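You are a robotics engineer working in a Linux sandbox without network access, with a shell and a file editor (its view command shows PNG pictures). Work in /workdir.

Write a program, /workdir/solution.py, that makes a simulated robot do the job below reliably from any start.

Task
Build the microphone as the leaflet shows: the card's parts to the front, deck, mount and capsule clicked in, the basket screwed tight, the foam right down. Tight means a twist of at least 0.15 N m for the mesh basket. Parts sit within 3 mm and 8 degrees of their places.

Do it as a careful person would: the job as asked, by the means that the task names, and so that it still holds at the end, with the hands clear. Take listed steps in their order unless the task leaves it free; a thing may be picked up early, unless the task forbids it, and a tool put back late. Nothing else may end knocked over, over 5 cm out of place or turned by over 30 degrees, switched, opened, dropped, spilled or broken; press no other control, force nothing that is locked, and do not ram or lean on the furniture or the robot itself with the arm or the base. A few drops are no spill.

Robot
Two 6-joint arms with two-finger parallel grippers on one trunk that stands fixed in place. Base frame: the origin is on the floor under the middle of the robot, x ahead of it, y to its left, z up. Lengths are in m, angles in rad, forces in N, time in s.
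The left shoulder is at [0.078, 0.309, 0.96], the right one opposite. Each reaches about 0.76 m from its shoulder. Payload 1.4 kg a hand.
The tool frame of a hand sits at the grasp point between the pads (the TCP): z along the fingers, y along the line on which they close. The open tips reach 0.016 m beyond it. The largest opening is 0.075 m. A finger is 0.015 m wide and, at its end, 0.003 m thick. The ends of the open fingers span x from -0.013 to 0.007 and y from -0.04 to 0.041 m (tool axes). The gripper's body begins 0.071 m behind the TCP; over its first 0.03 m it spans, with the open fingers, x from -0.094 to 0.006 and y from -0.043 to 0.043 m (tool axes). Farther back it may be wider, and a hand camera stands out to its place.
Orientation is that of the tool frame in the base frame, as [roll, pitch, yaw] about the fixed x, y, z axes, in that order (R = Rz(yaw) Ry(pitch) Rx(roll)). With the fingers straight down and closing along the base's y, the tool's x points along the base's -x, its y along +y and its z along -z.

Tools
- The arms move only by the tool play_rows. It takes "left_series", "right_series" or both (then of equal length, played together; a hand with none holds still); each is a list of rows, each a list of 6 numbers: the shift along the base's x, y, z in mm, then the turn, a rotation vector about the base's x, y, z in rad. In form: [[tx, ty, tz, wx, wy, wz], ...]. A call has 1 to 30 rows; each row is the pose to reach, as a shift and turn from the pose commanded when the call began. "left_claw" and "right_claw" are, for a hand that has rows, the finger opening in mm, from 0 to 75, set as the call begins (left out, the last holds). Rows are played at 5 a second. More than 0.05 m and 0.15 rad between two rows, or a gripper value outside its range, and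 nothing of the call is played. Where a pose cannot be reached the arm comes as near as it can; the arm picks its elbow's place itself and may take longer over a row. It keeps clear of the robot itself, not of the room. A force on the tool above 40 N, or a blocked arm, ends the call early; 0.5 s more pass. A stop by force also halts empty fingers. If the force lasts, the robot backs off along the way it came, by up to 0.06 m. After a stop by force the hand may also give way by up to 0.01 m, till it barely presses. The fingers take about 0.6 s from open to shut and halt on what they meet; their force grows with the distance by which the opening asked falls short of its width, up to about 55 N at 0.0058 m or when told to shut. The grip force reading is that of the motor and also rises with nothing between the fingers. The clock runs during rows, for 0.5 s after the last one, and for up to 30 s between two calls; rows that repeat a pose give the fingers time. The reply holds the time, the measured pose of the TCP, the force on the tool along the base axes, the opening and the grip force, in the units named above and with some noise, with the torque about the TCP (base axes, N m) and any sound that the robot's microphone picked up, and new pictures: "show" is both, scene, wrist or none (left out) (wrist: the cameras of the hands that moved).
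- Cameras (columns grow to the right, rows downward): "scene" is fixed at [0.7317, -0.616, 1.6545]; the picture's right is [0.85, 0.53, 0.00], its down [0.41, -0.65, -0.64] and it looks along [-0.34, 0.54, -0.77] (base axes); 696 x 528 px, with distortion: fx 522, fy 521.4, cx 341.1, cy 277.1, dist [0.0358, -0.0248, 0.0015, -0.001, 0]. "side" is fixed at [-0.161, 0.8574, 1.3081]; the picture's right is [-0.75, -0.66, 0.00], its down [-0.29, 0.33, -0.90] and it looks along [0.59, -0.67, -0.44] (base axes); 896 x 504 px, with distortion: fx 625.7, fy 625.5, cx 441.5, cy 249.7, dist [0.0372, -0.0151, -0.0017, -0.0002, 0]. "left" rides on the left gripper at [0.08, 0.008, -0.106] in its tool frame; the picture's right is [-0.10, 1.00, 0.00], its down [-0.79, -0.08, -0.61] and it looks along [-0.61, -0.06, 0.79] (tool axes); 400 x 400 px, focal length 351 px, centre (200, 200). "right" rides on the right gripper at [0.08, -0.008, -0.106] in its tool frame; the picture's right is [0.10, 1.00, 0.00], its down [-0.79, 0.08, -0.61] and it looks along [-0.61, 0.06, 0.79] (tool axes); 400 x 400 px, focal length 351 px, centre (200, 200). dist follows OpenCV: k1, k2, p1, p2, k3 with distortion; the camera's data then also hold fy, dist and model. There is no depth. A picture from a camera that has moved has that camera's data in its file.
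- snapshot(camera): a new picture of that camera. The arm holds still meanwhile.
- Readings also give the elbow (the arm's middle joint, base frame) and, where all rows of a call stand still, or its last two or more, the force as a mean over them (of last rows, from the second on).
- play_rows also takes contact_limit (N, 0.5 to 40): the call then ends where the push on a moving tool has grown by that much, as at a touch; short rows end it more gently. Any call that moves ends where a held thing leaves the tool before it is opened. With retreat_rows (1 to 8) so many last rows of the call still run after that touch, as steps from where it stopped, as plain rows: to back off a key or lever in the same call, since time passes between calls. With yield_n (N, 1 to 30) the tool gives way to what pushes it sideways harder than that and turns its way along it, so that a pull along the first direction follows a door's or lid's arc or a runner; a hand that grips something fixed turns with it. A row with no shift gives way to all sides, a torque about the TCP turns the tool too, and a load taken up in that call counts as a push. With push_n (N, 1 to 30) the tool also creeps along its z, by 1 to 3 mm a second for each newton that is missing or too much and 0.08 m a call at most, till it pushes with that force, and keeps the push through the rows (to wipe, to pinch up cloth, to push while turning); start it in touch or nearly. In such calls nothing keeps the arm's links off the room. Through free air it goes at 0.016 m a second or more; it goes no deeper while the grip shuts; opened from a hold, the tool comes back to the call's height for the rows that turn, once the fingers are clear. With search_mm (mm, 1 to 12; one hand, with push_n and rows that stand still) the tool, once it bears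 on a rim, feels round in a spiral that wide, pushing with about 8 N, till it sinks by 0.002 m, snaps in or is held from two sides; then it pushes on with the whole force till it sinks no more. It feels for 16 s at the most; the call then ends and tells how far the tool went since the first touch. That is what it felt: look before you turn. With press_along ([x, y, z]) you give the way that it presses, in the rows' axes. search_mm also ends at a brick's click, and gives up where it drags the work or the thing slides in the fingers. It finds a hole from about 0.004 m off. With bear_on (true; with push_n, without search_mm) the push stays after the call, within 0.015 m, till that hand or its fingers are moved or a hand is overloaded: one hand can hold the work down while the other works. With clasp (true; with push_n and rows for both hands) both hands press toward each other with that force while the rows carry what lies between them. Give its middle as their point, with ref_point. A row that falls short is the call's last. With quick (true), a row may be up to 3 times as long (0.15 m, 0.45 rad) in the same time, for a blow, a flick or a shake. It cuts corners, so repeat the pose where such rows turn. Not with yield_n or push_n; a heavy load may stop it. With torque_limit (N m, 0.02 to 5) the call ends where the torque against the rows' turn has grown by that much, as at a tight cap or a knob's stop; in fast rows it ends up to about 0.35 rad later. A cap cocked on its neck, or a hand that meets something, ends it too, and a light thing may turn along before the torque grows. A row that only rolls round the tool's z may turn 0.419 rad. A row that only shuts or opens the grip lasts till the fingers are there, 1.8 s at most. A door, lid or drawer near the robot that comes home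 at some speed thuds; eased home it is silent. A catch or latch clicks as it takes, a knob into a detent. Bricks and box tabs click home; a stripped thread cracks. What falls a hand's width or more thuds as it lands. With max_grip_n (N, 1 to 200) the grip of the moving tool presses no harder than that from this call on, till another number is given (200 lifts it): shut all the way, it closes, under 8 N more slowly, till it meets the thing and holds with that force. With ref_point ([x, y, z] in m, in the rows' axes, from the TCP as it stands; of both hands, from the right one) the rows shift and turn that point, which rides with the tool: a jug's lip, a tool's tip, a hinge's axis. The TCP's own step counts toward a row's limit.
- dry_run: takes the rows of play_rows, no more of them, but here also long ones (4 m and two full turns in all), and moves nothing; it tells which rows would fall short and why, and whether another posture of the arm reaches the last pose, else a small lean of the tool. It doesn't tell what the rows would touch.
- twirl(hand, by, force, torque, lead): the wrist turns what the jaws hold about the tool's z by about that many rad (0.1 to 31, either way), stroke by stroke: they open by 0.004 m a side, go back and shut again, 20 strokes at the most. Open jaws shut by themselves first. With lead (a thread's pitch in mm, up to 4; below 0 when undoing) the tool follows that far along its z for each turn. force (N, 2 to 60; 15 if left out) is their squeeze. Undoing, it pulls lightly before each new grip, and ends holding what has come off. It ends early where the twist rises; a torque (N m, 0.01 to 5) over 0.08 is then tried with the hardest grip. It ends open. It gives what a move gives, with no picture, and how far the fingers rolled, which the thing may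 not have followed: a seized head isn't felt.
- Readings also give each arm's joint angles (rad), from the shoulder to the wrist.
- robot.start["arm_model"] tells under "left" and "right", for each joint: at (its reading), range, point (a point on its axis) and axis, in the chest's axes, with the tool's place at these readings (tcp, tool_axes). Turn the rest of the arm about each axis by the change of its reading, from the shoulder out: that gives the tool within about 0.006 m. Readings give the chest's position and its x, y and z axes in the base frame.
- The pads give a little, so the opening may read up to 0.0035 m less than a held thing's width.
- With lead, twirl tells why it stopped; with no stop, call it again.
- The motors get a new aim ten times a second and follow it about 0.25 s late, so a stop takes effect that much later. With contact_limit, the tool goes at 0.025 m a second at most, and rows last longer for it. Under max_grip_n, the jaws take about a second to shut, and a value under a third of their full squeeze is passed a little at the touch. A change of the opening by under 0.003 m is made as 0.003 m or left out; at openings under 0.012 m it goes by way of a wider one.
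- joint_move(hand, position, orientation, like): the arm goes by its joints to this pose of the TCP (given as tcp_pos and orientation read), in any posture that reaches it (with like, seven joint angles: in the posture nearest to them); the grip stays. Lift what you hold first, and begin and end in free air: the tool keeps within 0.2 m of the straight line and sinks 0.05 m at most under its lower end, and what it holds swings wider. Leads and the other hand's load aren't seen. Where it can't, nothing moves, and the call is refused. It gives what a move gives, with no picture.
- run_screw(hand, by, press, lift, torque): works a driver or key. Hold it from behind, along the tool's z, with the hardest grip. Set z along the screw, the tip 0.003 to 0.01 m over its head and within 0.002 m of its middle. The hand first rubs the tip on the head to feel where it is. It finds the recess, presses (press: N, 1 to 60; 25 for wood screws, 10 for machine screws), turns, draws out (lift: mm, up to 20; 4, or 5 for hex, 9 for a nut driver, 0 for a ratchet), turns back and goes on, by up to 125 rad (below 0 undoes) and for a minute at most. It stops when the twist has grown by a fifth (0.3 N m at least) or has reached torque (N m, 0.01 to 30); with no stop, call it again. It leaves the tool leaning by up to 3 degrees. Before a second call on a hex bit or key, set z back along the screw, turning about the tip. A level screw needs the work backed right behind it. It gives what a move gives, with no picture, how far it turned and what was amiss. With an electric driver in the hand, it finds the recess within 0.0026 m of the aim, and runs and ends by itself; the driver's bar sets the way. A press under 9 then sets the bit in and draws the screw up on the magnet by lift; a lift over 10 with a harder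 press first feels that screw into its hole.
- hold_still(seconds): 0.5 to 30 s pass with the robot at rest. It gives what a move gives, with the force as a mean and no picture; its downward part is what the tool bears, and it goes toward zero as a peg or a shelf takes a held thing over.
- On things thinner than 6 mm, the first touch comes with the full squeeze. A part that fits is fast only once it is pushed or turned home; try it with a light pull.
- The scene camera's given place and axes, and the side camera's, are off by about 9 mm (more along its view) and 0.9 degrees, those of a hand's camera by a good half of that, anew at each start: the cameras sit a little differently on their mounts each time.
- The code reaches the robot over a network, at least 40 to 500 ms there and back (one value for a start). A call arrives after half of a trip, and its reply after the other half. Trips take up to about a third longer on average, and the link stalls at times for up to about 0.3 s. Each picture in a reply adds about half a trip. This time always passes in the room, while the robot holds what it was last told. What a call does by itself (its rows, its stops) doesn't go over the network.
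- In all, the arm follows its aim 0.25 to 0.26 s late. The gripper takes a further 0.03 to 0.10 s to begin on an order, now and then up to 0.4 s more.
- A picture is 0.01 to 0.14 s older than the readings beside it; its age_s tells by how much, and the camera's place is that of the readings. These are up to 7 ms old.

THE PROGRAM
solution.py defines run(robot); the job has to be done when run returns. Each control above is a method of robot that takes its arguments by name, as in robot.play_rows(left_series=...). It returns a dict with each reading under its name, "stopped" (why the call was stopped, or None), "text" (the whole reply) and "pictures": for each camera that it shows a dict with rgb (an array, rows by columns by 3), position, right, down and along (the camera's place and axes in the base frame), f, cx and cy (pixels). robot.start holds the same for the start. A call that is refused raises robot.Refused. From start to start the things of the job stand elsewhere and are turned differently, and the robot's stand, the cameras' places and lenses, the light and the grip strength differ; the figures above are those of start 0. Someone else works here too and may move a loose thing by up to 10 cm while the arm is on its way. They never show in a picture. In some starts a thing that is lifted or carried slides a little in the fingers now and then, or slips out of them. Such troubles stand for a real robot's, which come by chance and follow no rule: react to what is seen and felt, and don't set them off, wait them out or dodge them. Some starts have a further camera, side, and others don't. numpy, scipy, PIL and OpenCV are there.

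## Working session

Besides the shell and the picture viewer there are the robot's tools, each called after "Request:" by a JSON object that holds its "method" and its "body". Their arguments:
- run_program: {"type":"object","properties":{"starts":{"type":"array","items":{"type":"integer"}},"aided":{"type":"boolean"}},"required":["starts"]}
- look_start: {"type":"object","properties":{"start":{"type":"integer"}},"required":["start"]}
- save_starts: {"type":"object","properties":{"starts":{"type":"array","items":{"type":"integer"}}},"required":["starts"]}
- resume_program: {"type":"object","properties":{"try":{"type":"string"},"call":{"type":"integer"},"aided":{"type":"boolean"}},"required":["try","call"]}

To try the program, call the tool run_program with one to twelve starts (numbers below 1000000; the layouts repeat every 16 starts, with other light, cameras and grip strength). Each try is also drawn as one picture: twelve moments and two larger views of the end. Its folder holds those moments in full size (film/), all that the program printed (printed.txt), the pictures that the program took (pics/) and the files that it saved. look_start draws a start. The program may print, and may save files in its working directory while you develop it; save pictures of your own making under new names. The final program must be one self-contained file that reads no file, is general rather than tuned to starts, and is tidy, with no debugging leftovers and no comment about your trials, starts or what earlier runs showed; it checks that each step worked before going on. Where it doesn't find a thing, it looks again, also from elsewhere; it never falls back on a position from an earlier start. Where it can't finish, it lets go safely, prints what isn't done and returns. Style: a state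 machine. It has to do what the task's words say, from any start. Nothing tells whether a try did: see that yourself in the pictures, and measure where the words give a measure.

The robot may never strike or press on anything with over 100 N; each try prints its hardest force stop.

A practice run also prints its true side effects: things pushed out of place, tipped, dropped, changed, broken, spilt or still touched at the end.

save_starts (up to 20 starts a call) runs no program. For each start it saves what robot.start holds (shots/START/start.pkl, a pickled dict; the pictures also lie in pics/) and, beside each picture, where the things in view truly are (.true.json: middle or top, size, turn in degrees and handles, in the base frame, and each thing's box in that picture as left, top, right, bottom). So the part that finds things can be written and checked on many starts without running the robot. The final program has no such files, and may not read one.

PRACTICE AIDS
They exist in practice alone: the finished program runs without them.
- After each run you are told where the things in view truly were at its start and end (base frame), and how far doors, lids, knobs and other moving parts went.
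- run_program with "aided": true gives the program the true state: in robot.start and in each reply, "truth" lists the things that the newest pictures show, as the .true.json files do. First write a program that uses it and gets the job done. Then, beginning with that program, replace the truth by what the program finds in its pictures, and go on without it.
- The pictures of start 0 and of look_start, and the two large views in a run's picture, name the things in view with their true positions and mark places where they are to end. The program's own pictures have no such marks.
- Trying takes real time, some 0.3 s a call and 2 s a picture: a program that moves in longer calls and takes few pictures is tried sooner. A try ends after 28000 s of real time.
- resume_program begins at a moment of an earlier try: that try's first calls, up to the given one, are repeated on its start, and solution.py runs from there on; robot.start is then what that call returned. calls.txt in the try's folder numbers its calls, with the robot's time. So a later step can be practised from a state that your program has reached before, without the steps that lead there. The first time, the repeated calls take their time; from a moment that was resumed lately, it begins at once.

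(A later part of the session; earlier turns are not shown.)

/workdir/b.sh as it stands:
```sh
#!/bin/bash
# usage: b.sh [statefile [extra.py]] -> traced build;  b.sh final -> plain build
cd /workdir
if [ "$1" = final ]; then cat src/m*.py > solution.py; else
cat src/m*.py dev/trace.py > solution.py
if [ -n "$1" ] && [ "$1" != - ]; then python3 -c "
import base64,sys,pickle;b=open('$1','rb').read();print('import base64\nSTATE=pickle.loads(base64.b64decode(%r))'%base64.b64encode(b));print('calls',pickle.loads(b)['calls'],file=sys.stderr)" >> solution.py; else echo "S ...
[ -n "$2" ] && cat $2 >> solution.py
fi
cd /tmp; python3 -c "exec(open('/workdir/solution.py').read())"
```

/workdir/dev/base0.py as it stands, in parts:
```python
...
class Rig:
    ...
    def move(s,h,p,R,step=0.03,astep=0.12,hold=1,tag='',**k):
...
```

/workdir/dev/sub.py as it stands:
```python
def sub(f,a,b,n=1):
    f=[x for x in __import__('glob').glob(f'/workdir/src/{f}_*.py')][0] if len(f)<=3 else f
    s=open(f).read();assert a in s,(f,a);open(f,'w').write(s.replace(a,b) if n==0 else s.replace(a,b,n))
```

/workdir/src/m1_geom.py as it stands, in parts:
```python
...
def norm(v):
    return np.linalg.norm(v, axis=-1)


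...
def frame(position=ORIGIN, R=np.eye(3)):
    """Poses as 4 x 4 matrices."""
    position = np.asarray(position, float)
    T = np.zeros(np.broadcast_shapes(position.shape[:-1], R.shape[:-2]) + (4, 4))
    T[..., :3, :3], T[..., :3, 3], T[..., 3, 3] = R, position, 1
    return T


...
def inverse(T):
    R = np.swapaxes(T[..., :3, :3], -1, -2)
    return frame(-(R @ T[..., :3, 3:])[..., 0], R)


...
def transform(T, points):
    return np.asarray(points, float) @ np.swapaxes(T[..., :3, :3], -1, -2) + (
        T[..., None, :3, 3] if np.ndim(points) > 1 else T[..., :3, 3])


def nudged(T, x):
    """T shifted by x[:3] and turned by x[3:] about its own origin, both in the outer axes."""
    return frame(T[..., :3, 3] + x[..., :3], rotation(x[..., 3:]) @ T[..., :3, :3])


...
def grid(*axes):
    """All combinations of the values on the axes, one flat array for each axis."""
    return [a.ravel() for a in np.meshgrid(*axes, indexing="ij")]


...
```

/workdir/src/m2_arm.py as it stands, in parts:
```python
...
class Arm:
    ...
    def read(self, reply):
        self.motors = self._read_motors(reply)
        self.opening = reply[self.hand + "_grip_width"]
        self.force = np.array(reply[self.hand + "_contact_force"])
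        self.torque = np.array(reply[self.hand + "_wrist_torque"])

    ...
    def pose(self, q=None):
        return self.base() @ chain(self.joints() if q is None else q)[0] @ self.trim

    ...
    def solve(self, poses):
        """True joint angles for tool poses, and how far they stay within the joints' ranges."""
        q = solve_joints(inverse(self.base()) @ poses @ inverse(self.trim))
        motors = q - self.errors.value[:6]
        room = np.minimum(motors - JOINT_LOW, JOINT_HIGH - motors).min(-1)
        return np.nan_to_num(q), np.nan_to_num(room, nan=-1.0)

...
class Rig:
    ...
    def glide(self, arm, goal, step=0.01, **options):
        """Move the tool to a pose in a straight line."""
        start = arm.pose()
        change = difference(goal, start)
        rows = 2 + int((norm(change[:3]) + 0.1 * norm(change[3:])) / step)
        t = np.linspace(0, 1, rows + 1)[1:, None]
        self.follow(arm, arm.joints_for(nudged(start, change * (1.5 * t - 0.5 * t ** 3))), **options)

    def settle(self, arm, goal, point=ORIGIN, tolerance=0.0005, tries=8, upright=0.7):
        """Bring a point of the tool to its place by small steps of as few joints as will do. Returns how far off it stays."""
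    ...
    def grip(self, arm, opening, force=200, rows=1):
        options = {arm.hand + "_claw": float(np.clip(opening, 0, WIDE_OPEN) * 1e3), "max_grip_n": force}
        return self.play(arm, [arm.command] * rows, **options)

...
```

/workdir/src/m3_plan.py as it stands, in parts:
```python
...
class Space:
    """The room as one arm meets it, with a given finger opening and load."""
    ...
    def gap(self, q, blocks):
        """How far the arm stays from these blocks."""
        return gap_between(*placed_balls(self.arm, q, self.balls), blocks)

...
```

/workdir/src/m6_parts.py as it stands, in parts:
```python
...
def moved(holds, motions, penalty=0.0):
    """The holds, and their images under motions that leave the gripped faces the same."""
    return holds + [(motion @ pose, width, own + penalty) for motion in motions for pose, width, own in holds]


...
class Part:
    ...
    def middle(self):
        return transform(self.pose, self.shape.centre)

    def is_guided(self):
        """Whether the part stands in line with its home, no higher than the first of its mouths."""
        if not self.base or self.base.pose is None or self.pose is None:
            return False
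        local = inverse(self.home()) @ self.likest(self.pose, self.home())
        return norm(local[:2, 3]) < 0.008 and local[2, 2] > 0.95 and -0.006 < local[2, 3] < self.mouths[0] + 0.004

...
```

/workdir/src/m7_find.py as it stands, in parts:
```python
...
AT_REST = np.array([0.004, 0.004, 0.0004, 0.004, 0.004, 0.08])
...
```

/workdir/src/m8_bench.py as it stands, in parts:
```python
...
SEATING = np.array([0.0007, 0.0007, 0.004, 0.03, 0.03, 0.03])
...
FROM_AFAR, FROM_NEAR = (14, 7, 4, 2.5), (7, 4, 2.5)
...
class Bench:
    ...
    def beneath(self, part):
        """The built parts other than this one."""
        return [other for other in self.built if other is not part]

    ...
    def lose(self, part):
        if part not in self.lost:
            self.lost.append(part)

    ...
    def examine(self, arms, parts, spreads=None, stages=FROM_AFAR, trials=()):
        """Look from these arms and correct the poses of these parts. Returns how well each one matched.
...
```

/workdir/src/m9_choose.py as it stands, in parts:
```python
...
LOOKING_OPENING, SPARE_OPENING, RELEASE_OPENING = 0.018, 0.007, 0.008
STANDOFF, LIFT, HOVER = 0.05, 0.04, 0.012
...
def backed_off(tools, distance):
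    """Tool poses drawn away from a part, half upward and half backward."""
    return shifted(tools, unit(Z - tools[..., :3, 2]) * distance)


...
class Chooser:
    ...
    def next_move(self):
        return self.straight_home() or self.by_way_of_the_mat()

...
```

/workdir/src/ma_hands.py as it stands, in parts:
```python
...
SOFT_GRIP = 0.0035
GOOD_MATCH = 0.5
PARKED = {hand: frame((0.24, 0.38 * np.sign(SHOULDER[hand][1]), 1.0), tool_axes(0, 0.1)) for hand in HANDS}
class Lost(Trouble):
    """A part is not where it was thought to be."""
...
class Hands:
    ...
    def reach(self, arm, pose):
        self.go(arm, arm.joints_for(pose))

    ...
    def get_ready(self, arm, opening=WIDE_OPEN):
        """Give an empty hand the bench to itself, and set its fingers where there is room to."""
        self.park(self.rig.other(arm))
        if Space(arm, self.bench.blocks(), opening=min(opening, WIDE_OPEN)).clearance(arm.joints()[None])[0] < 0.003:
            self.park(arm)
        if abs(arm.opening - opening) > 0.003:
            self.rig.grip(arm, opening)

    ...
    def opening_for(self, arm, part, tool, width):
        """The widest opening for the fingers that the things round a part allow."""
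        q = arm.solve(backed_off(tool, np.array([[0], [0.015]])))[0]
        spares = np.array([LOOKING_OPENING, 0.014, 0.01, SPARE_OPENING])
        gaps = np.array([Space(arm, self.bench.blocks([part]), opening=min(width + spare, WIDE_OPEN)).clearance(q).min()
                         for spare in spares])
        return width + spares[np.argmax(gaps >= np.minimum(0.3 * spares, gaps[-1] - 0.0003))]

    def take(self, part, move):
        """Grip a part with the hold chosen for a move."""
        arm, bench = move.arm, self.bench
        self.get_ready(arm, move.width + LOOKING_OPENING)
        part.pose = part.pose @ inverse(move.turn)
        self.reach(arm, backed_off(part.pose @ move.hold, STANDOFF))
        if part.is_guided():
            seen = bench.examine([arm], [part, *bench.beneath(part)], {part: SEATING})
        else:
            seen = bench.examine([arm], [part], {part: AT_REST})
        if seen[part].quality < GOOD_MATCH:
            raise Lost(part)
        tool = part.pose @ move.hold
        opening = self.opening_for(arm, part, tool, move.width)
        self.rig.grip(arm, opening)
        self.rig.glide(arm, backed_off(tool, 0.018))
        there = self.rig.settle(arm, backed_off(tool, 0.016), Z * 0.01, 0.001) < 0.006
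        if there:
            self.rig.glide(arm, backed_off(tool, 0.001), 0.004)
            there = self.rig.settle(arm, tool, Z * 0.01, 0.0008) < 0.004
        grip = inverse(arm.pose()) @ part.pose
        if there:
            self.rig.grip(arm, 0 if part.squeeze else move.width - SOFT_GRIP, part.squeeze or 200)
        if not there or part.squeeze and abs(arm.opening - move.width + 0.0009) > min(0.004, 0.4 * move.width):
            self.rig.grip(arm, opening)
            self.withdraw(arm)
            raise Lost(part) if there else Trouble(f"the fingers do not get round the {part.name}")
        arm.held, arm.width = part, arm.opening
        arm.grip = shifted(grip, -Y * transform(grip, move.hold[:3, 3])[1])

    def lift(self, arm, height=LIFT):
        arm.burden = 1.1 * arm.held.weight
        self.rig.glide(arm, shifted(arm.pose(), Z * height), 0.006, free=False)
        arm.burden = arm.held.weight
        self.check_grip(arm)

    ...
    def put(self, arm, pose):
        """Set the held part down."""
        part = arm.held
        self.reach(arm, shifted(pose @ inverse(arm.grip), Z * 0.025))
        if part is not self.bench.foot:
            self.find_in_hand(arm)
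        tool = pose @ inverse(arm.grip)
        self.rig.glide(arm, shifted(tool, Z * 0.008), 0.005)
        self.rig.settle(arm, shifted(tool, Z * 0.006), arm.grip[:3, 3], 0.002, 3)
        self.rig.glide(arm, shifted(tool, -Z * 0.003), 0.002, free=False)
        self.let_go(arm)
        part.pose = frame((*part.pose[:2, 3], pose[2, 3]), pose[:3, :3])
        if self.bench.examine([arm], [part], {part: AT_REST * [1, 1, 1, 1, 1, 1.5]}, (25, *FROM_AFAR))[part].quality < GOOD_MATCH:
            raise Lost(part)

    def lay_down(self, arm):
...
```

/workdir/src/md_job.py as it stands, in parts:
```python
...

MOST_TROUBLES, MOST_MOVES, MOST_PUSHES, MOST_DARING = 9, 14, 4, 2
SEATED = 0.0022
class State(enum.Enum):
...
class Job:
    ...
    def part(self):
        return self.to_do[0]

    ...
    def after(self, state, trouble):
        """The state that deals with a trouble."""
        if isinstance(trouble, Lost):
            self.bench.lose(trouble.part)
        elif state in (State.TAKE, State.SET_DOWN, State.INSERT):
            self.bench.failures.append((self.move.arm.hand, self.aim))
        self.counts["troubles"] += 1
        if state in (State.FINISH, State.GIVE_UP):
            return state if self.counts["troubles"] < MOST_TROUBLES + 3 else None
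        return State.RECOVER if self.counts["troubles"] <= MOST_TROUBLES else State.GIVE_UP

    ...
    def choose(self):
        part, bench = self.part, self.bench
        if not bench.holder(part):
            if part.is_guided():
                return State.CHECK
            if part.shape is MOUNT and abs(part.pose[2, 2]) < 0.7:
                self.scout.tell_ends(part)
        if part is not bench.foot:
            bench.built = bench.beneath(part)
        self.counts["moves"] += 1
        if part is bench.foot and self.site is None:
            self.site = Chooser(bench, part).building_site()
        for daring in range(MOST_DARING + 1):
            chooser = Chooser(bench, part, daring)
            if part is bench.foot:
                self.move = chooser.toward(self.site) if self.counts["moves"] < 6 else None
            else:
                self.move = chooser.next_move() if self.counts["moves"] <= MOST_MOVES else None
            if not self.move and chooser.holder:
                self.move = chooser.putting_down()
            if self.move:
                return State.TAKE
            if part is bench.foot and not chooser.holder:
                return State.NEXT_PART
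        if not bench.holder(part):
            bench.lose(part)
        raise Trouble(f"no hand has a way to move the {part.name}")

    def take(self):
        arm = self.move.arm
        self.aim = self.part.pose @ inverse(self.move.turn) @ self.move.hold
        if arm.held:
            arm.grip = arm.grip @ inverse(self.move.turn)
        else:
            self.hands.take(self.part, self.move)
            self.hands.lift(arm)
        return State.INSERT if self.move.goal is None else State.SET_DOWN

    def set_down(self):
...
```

```bash
cd /workdir && python3 - <<'EOF'
exec(open('dev/sub.py').read())
s=open('src/ma_hands.py').read()
a=s.index('    def take(self, part, move):');b=s.index('        grip = inverse(arm.pose()) @ part.pose\n')
s=s[:a]+'''    def sight(self, arm, part, stages=FROM_AFAR):
        """Measure the pose of a part that lies before the hand, also after it has shifted or rolled a little."""
        bench, expected = self.bench, part.pose
        if part.is_guided():
            quality = bench.examine([arm], [part, *bench.beneath(part)], {part: SEATING}, stages)[part].quality
        elif (quality := bench.examine([arm], [part], {part: AT_REST}, stages)[part].quality) < SURE_MATCH and part is not bench.foot:
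            x, y, yaw = grid(np.linspace(-0.024, 0.024, 13), np.linspace(-0.024, 0.024, 13), np.linspace(-0.3, 0.3, 5))
            trials = nudged(expected @ frame(part.shape.centre), np.c_[x, y, 0 * x, 0 * x, 0 * x, yaw]) @ frame(-part.shape.centre)
            quality = bench.examine([arm], [part], {part: AT_REST}, stages, trials)[part].quality
        if quality < GOOD_MATCH or norm(part.middle() - transform(expected, part.shape.centre)) > 0.012:
            raise Lost(part)

    def approach(self, arm, part, tool):
        """Bring the open fingers round a part, getting into line before they come near it. Returns whether they are there."""
        stops, step = np.array([0.036, 0.026, 0.016, 0]), 0.01
        narrow = Space(arm, [], opening=max(arm.opening - 0.016, 0))
        near = narrow.gap(arm.solve(backed_off(tool, stops[1:3, None]))[0], [block.moved(part.pose) for block in part.hull]) < 0
        for stop in stops[np.argmax([*near, True]):]:
            self.rig.glide(arm, backed_off(tool, stop + 0.001 + 0.001 * bool(stop)), step)
            if self.rig.settle(arm, backed_off(tool, stop), Z * 0.01, 0.001 if stop else 0.0008) > (0.006 if stop else 0.004):
                return False
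            step = 0.004
        return True

    def take(self, part, move):
        """Grip a part with the hold chosen for a move."""
        arm = move.arm
        self.get_ready(arm, move.width + LOOKING_OPENING)
        part.pose = part.pose @ inverse(move.turn)
        self.reach(arm, backed_off(part.pose @ move.hold, STANDOFF))
        self.sight(arm, part)
        tool = part.pose @ move.hold
        opening = self.opening_for(arm, part, tool, move.width)
        self.rig.grip(arm, opening)
        there = self.approach(arm, part, tool)
'''+s[b:]
open('src/ma_hands.py','w').write(s)
sub('ma','GOOD_MATCH = 0.5','GOOD_MATCH, SURE_MATCH = 0.5, 0.8')
sub('ma','''        if self.bench.examine([arm], [part], {part: AT_REST * [1, 1, 1, 1, 1, 1.5]}, (25, *FROM_AFAR))[part].quality < GOOD_MATCH:
            raise Lost(part)
''','''        self.sight(arm, part, (25, *FROM_AFAR))
''')
sub('md','''        elif state in (State.TAKE, State.SET_DOWN, State.INSERT):
            self.bench.failures.append((self.move.arm.hand, self.aim))
''','''        elif state in (State.TAKE, State.SET_DOWN, State.INSERT):
            self.bench.failures.append((self.move.arm.hand, self.aim))
            self.counts["misses"] += 1
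            if state is State.TAKE and not self.move.arm.held:
                self.bench.lose(self.part)
''')
sub('md','''                self.move = chooser.next_move() if self.counts["moves"] <= MOST_MOVES else None
''','''                start_afresh = chooser.holder and self.counts["misses"] >= MOST_MISSES
                self.move = None if start_afresh or self.counts["moves"] > MOST_MOVES else chooser.next_move()
''')
sub('md','''            self.hands.take(self.part, self.move)
            self.hands.lift(arm)
''','''            self.hands.take(self.part, self.move)
            self.counts["misses"] = 0
            self.hands.lift(arm)
''')
sub('md','MOST_TROUBLES, MOST_MOVES, MOST_PUSHES, MOST_DARING = 9, 14, 4, 2','MOST_TROUBLES, MOST_MOVES, MOST_MISSES, MOST_PUSHES, MOST_DARING = 12, 16, 2, 4, 2')
EOF
grep -n "def nudged" -A8 src/m1_geom.py; sed -n 1,400p src/m7_find.py
```

```text
92:def nudged(T, x):
93-    """T shifted by x[:3] and turned by x[3:] about its own origin, both in the outer axes."""
94-    return frame(T[..., :3, 3] + x[..., :3], rotation(x[..., 3:]) @ T[..., :3, :3])
95-
96-
97-def difference(A, B):
98-    """The nudge that takes B to A."""
99-    turn = A[..., :3, :3] @ np.swapaxes(B[..., :3, :3], -1, -2)
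100-    return np.concatenate([A[..., :3, 3] - B[..., :3, 3], rotation_vector(turn)], -1)


# ----------------------------------------------------------------------------- finding things

COLOUR_LOW, COLOUR_STEP = np.array([-1.5, -1.9, -2.7, 0]), np.array([0.1, 0.1, 0.3, 0.06])
COLOUR_BINS = (34, 32, 14, 7)
COARSE_PIXELS = np.stack(np.meshgrid(np.arange(0, 400, 2), np.arange(0, LOWEST_ROW, 2)), -1)
SIGHT_LINES = unit(np.array([v for v in itertools.product(range(-2, 3), repeat=3) if np.abs(v).max() == 2]))
DEVICE_TOP = 0.836
AT_REST = np.array([0.004, 0.004, 0.0004, 0.004, 0.004, 0.08])
IN_NEST = np.array([0.001, 0.001, 0.0005, 0.02, 0.02, 0.03])
LEANING = np.array([0.003, 0.003, 0.002, 0.08, 0.08, 0.08])


@functools.cache
def surface(shape, count=400):
    """Evenly spread points on a shape with their normals and materials, the sight lines open to them, and its area."""
    triangles, normals = (np.vstack([getattr(solid, name) for solid in shape.solids]) for name in ("triangles", "facing"))
    materials = np.concatenate([np.full(len(solid.facing), solid.material) for solid in shape.solids])
    areas = np.cumsum(norm(np.cross(triangles[:, 1] - triangles[:, 0], triangles[:, 2] - triangles[:, 0])) / 2)
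    which, a, b = Halton(3, seed=0).random(3 * count).T
    which = np.searchsorted(areas, which * areas[-1])
    points = np.einsum("kn,nkj->nj", [1 - np.sqrt(a), np.sqrt(a) * b, np.sqrt(a) * (1 - b)], triangles[which])
    bare = ~np.any([solid.contains(points + normals[which] * 1e-5) for solid in shape.solids], 0)
    points, which = points[bare][:count], which[bare][:count]
    eyes = shape.centre + SIGHT_LINES * 10 * shape.radius
    open_ = [(cast(points - eye, [(shape, frame(-eye))])[0] > 0.999) | (((eye - points) * normals[which]).sum(1) < 0)
             for eye in eyes]
    return np.float32(points), np.float32(normals[which]), materials[which], np.array(open_), areas[-1] * bare.mean()


def colour_density(colours, material):
    middle, spread = np.float32(COLOURS[MATERIALS[material]])
    return 0.036 / spread.prod() * (1 + (((colours - middle) / spread) ** 2).sum(-1) / 5) ** -4.5


class Evidence:
    """How much likelier some views get when a shape is added to the things that are already placed."""

    def __init__(self, views, things):
        self.views = views
        self.eyes = np.array([view.camera.pose() for view in views])
        colours = np.array([view.colours[:LOWEST_ROW] for view in views])
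        cells = np.clip(((colours - COLOUR_LOW) / COLOUR_STEP).astype(int), 0, np.array(COLOUR_BINS) - 1)
        cells = np.ravel_multi_index(np.moveaxis(cells, -1, 0), COLOUR_BINS)
        counts = np.bincount(cells.ravel(), minlength=np.prod(COLOUR_BINS)).reshape(COLOUR_BINS) / cells.size
        self.colours = colours
        self.common = np.float32(gaussian_filter(counts, 0.6).ravel() / COLOUR_STEP.prod() + 0.003)[cells]
        self.depth, self.usual = np.full(cells.shape, np.inf, np.float32), self.common.copy()
        self._odds = {}
        for k, view in enumerate(views):
            self._paint(k, [*things, *view.fingers])

    def _paint(self, k, things):
        view = self.views[k]
        depth, _, material, _ = cast(view.rays(COARSE_PIXELS.reshape(-1, 2)), scene_in(view, things))
        depth, material = (a.reshape(COARSE_PIXELS.shape[:2]).repeat(2, 0).repeat(2, 1) for a in (depth, material))
        front = depth < self.depth[k]
        self.depth[k][front], self.usual[k][front] = depth[front], self.common[k][front]
        for kind in set(np.unique(material[front])) - {0}:
            where = front & (material == kind)
            self.usual[k][where] = (self.common[k][where] + colour_density(self.colours[k][where], kind)) / 2

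    def add(self, thing):
        for k in range(len(self.views)):
            self._paint(k, [thing])
        self._odds = {}

    def odds(self, shape):
        """For each view and each of the shape's materials, the log odds of every pixel; and those materials."""
        if shape not in self._odds:
            kinds = np.unique([solid.material for solid in shape.solids])
            ratios = [colour_density(self.colours, kind) / self.usual for kind in kinds if kind]
            ratios = [np.max(ratios, 0).clip(min=1)] * (0 in kinds) + ratios
            self._odds = {shape: (np.log(np.clip(np.stack(ratios, 1), 0.1, 12)), kinds)}
        return self._odds[shape]

    def guess(self, shape, poses, count):
        """The log odds of a shape in each of many poses, reckoned from so many points of its surface."""
        points, normals, materials, open_, area = surface(shape)
        points, normals, count = points[:count], normals[:count], min(count, len(points))
        odds, kinds = self.odds(shape)
        layer = np.searchsorted(kinds, materials[:count]) * odds[0, 0].size
        total = np.zeros(len(poses))
        for k, view in enumerate(self.views):
            local = np.float32(inverse(self.eyes[k]) @ poses)
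            middle = transform(local, shape.centre)
            rows = np.nonzero((np.abs(middle[:, :2]).max(1) < 0.57 * middle[:, 2] + shape.radius) & (middle[:, 2] > 0.03))[0]
            local = local[rows]
            eye = inverse(local)[:, :3, 3]
            x, y, z = np.moveaxis(local[:, :3, :3] @ points.T + local[:, :3, 3:], 1, 0)
            z = np.maximum(z, 0.02)
            u, v = (np.rint(a / z * np.float32(view.focal) + np.float32(c)).astype(np.int32) for a, c in zip((x, y), view.centre))
            shown = (u >= 0) & (u < 400) & (v >= 0) & (v < LOWEST_ROW)
            pixel = (v * 400 + u) * shown
            shown &= open_[((eye - shape.centre) @ SIGHT_LINES.T).argmax(1), :count] & (z < self.depth[k].take(pixel) + 0.004)
            size = np.maximum(np.float32(eye) @ normals.T - (points * normals).sum(1), 0) / (z * z * z)
            total[rows] += (odds[k].take(pixel + layer) * size * shown).sum(1) * view.focal ** 2 * area / count
        return total

    def weigh(self, shape, pose):
        """The log odds of a shape in one pose, and the number of pixels that it shows with, for each view."""
        odds, kinds = self.odds(shape)
        result = np.zeros((len(self.views), 2))
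        for k, view in enumerate(self.views):
            local = inverse(self.eyes[k]) @ pose
            corners = view.project(transform(local, shape.corners))
            low, high = (np.clip(c, 0, (400, LOWEST_ROW)).astype(int) for c in (corners.min(0), corners.max(0) + 1))
            step = 1 + int(np.sqrt((high - low).prod()) / 70)
            u, v = grid(*(np.arange(a, b, step) for a, b in zip(low, high)))
            depth, _, material, _ = cast(view.rays(np.c_[u, v]), [(shape, local)])
            shown = depth < self.depth[k, v, u] + 0.004
            result[k] = np.array([odds[k, np.searchsorted(kinds, material[shown]), v[shown], u[shown]].sum(), shown.sum()]) * step ** 2
        return result.T

    def darkness(self, mark, poses):
        """How much the pictures speak for a dark mark in each of these poses, in pixels."""
        total = np.zeros(len(poses))
        for k, view in enumerate(self.views):
            local = transform(inverse(self.eyes[k]) @ poses, mark.points)
            pixels, middle = view.project(local), local.mean(1)
            shown = (view.shows(pixels) & (local[..., 2] < read_pixels(self.depth[k].clip(max=9), pixels) + 0.004)).all(1)
            facing = np.maximum(-((poses[:, :3, 2] @ self.eyes[k][:3, :3]) * middle).sum(1), 0)
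            contrast = read_pixels(np.ascontiguousarray(view.colours[..., 2]), pixels) @ mark.weights
            total += shown * mark.area * facing * view.focal ** 2 / middle[:, 2] ** 3 * (contrast / mark.contrast - 0.5)
        return total

    def climb(self, shape, poses, spread, rounds, count, constrain=lambda poses: poses):
        """Improve each pose by ever smaller random nudges. Returns them, best first."""
        random = np.random.default_rng(0)
        for scale in np.geomspace(1, 0.2, rounds):
            nudges = random.normal(size=(12, len(poses), 6)) * spread * scale
            nudges[0] = 0
            trials = constrain(nudged(poses @ frame(shape.centre), nudges) @ frame(-shape.centre))
            scores = self.guess(shape, trials.reshape(-1, 4, 4), count).reshape(len(nudges), -1)
            poses = trials[scores.argmax(0), np.arange(len(poses))]
        return poses[np.argsort(-scores.max(0))]


def distinct(poses, turns, pivot, apart, angle, count):
    """The first few poses that differ from each other by a shift of the pivot or by a turn."""
    chosen = []
    while len(poses) and len(chosen) < count:
        chosen.append(poses[0])
        alike = np.einsum("nij,tij->nt", poses[:, :3, :3], (poses[0] @ turns)[:, :3, :3]).max(1) >= 1 + 2 * np.cos(angle) - 1e-9
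        poses = poses[~alike | (norm(transform(poses, pivot) - transform(poses[0], pivot)) > apart)]
    return np.array(chosen)


def attitudes(part, rests):
    """The different poses at the origin that these rests of a part come to, turned all round."""
    poses = np.vstack([turned(Z, ALL_ROUND) @ rest for rest in rests])
    return distinct(poses, part.turns, ORIGIN, 0.1, 0.3, len(poses))


class Sighting(NamedTuple):
    """A pose with its log odds, its size in pixels and the share of its edges that the pictures have."""
    pose: np.ndarray
    odds: float
    size: float
    agreement: float

    def is_sure(self):
        return self.agreement > 0.58 and self.odds > 0.1 * self.size > 15

    def merit(self):
        return (max(self.odds, 0) + 0.3 * self.size) * self.agreement ** 1.5


class Finder:
    """Finds where a part lies on the bench, from some views."""

    def __init__(self, views, things, shelves):
        self.views, self.things, self.shelves = views, list(things), shelves
        self.evidence = Evidence(views, things)

    def ground(self, points):
        """The height of what lies under these points."""
        height = np.full(points.shape[:-1], TABLE)
        for shelf in self.shelves:
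            over = shelf.distance(points * [1, 1, 0] + Z * shelf.pose[2, 3]) < 0
            height[over] = np.maximum(height[over], shelf.top())
        return height

    def grounded(self, shape, poses):
        points = transform(poses, shape.outer)
        return shifted(poses, Z * (self.ground(points) - points[..., 2]).max(-1)[..., None])

    def overlap(self, shape, poses):
        """The share of a shape that would lie inside the things already placed, in each pose."""
        points = transform(poses, (surface(shape)[0][:12] + shape.centre) / 2)
        inside = np.zeros(points.shape[:-1], bool)
        for thing in self.things:
            local = transform(inverse(thing.pose()), points)
            near = norm(local - thing.shape.centre) < thing.shape.radius
            inside[near] |= np.any([solid.contains(local[near]) for solid in thing.shape.solids], 0)
        return inside.mean(-1)

    def candidates(self, part, low, high):
        """Likely poses of a part whose middle lies between two corners on the ground."""
        shape, evidence = part.shape, self.evidence
        step = np.clip(shape.radius / 3.5, 0.006, 0.02)
        x, y = grid(*(np.arange(a, b + step, step) for a, b in zip(low, high)))
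        places = np.c_[x, y, 0 * x]
        places = frame(places + Z * self.ground(places)[:, None])
        ways = attitudes(part, [*part.rests, *part.leans])
        poses = places[:, None] @ ways[np.random.default_rng(0).integers(len(ways), size=(len(x), 2))]
        poses = poses.reshape(-1, 4, 4)
        poses = poses[np.argsort(-evidence.guess(shape, poses, 16))[:1500]]
        poses = poses[np.lexsort([-evidence.guess(shape, poses, 64), self.overlap(shape, poses) > 0.25])]
        peaks = transform(distinct(poses, part.turns, shape.centre, shape.radius, np.pi, 3), shape.centre)
        poses = (frame(peaks * [1, 1, 0])[:, None] @ ways).reshape(-1, 4, 4)
        ground = functools.partial(self.grounded, shape)
        poses = evidence.climb(shape, poses, [step, step, 0, 0, 0, 0.25], 6, 100, ground)
        poses = poses[np.argsort(self.overlap(shape, poses) > 0.25, kind="stable")]
        level = distinct(poses, part.turns, shape.centre, 0.008, 0.6, 4)
        middle = frame(transform(level[0], shape.centre))
        level = np.vstack([level, middle @ turned(Z, [np.pi]) @ inverse(middle) @ level[0]])
        level = evidence.climb(shape, level, [0.003, 0.003, 0, 0, 0, 0.12], 8, 400, ground)
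        leaning = evidence.climb(shape, np.vstack([level, level]), [0.004, 0.004, 0, 0.25, 0.25, 0.2], 14, 300, ground)
        return level, distinct(leaning, part.turns, shape.centre, 0.008, 0.4, 3)

    def refine(self, shape, pose, spread, stages=(7, 4, 2.5)):
        """The sighting that fits the edges best, near a pose."""
        shown = self.evidence.weigh(shape, pose)[1]
        thing = loose(pose, shape, spread, pivot=shape.centre)
        sights = [(self.views[k], [thing], [*self.things, *self.views[k].fingers]) for k in np.argsort(-shown)[:5] if shown[k]]
        fit = Fit(sights, thing.unknowns, stages)
        odds, size = self.evidence.weigh(shape, thing.pose()).sum(1)
        return Sighting(rigid(thing.pose()), odds, size, fit.agreement(thing)[0])

    def find(self, part, low, high, nests=()):
        """The best sighting of a part between two corners on the ground, or in one of its nests."""
        level, leaning = self.candidates(part, low, high)
        options = [self.refine(part.shape, pose, AT_REST) for pose in level]
        options += [self.refine(part.shape, pose, IN_NEST) for pose in (self.likeliest(part, nests) if len(nests) else ())]
        best = max(options, key=Sighting.merit)
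        tilted = [self.refine(part.shape, pose, LEANING) for pose in leaning]
        tilted = [s for s in tilted if abs((self.grounded(part.shape, s.pose) - s.pose)[2, 3]) < 0.004]
        tilted = max(tilted, key=Sighting.merit, default=best)
        askew = np.abs(tilted.pose[2, :3] - best.pose[2, :3]).max() > 0.07
        best = tilted if askew and tilted.merit() > 1.04 * best.merit() else best
        if part.mark:
            return best._replace(pose=self.by_mark(part, best.pose))
        if part.ends and part.ends.evidence(self.views, self.things, best.pose) < 0:
            pose = self.grounded(part.shape, best.pose @ part.ends.flip)
            return self.refine(part.shape, pose, LEANING if askew else AT_REST, (14, 7, 4, 2.5))
        return best

    def by_mark(self, part, pose):
        """Of the poses that look alike but for the part's mark, the one with the mark where the pictures have it."""
        poses = pose @ part.mark.turns
        return poses[self.evidence.darkness(part.mark, poses).argmax()]

    def likeliest(self, part, poses):
        """A few different ones of these poses that suit the colours in the pictures best."""
        poses = poses[np.argsort(-self.evidence.guess(part.shape, poses, 200))]
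        return distinct(poses, part.turns, part.shape.centre, 0.003, 0.12, 5)

    def find_leaflet(self, board):
        """The best sighting of the leaflet, which stands beside the board."""
        def best_near(poses):
            return max((self.refine(LEAFLET, pose, [0.02, 0.02, 0, 0, 0, 0.04], (20, 14, 9, 5, 2.5)) for pose in poses),
                       key=lambda sighting: sighting.agreement ** 6 * sighting.size)

        x, y, side = grid((-0.03, 0.015, 0.06), np.arange(0.47, 0.72, 0.025), (-1, 1))
        rough = best_near(board @ frame(np.c_[x, side * y, 0 * x + TABLE - MAT])).pose
        x, yaw = grid((-0.02, 0, 0.02), (-0.06, 0, 0.06))
        return best_near(rough @ frame(X * x[:, None], about(Z, yaw)))

    def devices(self, board):
        """Blocks that cover whatever stands behind the board, from where the bare table ends."""
        xs, ys = np.arange(0.114, 0.22, 0.003), np.arange(-0.47, 0.48, 0.02)
        y, x = grid(ys, xs)
        points = transform(board, np.c_[x, y, 0 * x + TABLE - MAT])
        bare, seen = np.zeros((2, len(x)))
        for view, eye, depth in zip(self.views, self.evidence.eyes, self.evidence.depth):
            local = transform(inverse(eye), points)
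            pixels = view.project(local)[:, None]
            shown = view.shows(pixels)[:, 0] & (local[:, 2] > 0) & (read_pixels(depth.clip(max=9), pixels)[:, 0] > local[:, 2])
            weight = shown * (eye[0, 3] < points[:, 0]) / local[:, 2] ** 2
            bare += weight * view.likeness(np.full(len(x), MATERIALS.index("table")), pixels)[:, 0]
            seen += weight
        taken = ((bare + 1) / (seen + 2) < 0.35).reshape(len(ys), len(xs))
        taken = taken & np.c_[taken[:, 2:], np.ones((len(ys), 2), bool)]
        taken[:, -1] = True
        known = (seen.reshape(taken.shape) > 0).mean(1) > 0.5
        blocks = []
        for low, high in itertools.pairwise((-1, -0.3, -0.15, 0, 0.15, 0.3, 1)):
            near = known & (ys > low - 0.08) & (ys < high + 0.08)
            front = np.percentile(xs[taken.argmax(1)][near], 25) if near.sum() > 2 else xs[0]
            blocks.append(box_between((front - 0.007, low - 0.01, -0.05), (0.6, high + 0.01, DEVICE_TOP - MAT), board))
        return blocks

    def accept(self, shape, pose):
        self.things.append(fixed(pose, shape))
        self.evidence.add(self.things[-1])
```

```bash
cd /workdir && ./b.sh && cat dev/sum.py
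```

```text
"""usage: sum.py RUN...: one condensed paragraph per try"""
import sys,re,glob
for pat in sys.argv[1:]:
  for f in sorted(glob.glob(f'/workdir/runs/{pat}*/trace.txt')):
    out=[];last=None;cur=None
    for l in open(f):
        w=l.split()
        if len(w)<2 or not w[0].isdigit(): out.append(l.strip()[:150]);continue
        n,k=w[0],w[1]
        if k=='CHOOSE' and w[2]!=cur: cur=w[2];out.append(f'\n  {n} {cur}:')
        elif k=='move': out.append(f"{w[2][0]}{w[5][4:]}w{w[4][1:]}{'>mat' if 'goal=(' in l else '' if 'through=True' in l else '*'}")
        elif k=='HEARD': out.append(f"<{n} {' '.join(w[2:])}>")
        elif k in('TROUBLE','STOP','OUT','MOVED'): out.append(f"[{n} {k} {' '.join(w[2:])[:70]}]")
        elif k=='stroke': out.append(f'TIGHT({w[2]}: '+' '.join(w[-6:])+')' if w[3]=='True' else 's')
        elif k=='press' and int(w[2])>10: out.append(f'p{w[2]}')
        elif k=='sink' and float(w[3][1:])>float(w[2])+3.6: out.append(f'rim({n})')
        elif k in('PUSH_HOME','GIVE_UP'): out.append(k.lower())
        elif k=='find' and cur: out.append(f"find({w[2]} {w[3]} {l[l.find('err'):].strip()})")
        elif k=='find' and (float(w[3][3:])<.62): out.append(f"find({w[2]} {w[3]} {l[l.find('err'):].strip()})")
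        elif k=='ex' and w[2]=='T' and 'TRUE' in l and cur==w[3] and last=='CHECK': out.append('='+re.sub(r' +',' ',l[l.find('TRUE')+5:].strip()))
        if k.isupper() and k not in('HEARD','MOVED','STOP','OUT'): last=k
    print(f.split('/')[-2],n,' '.join(out))
```

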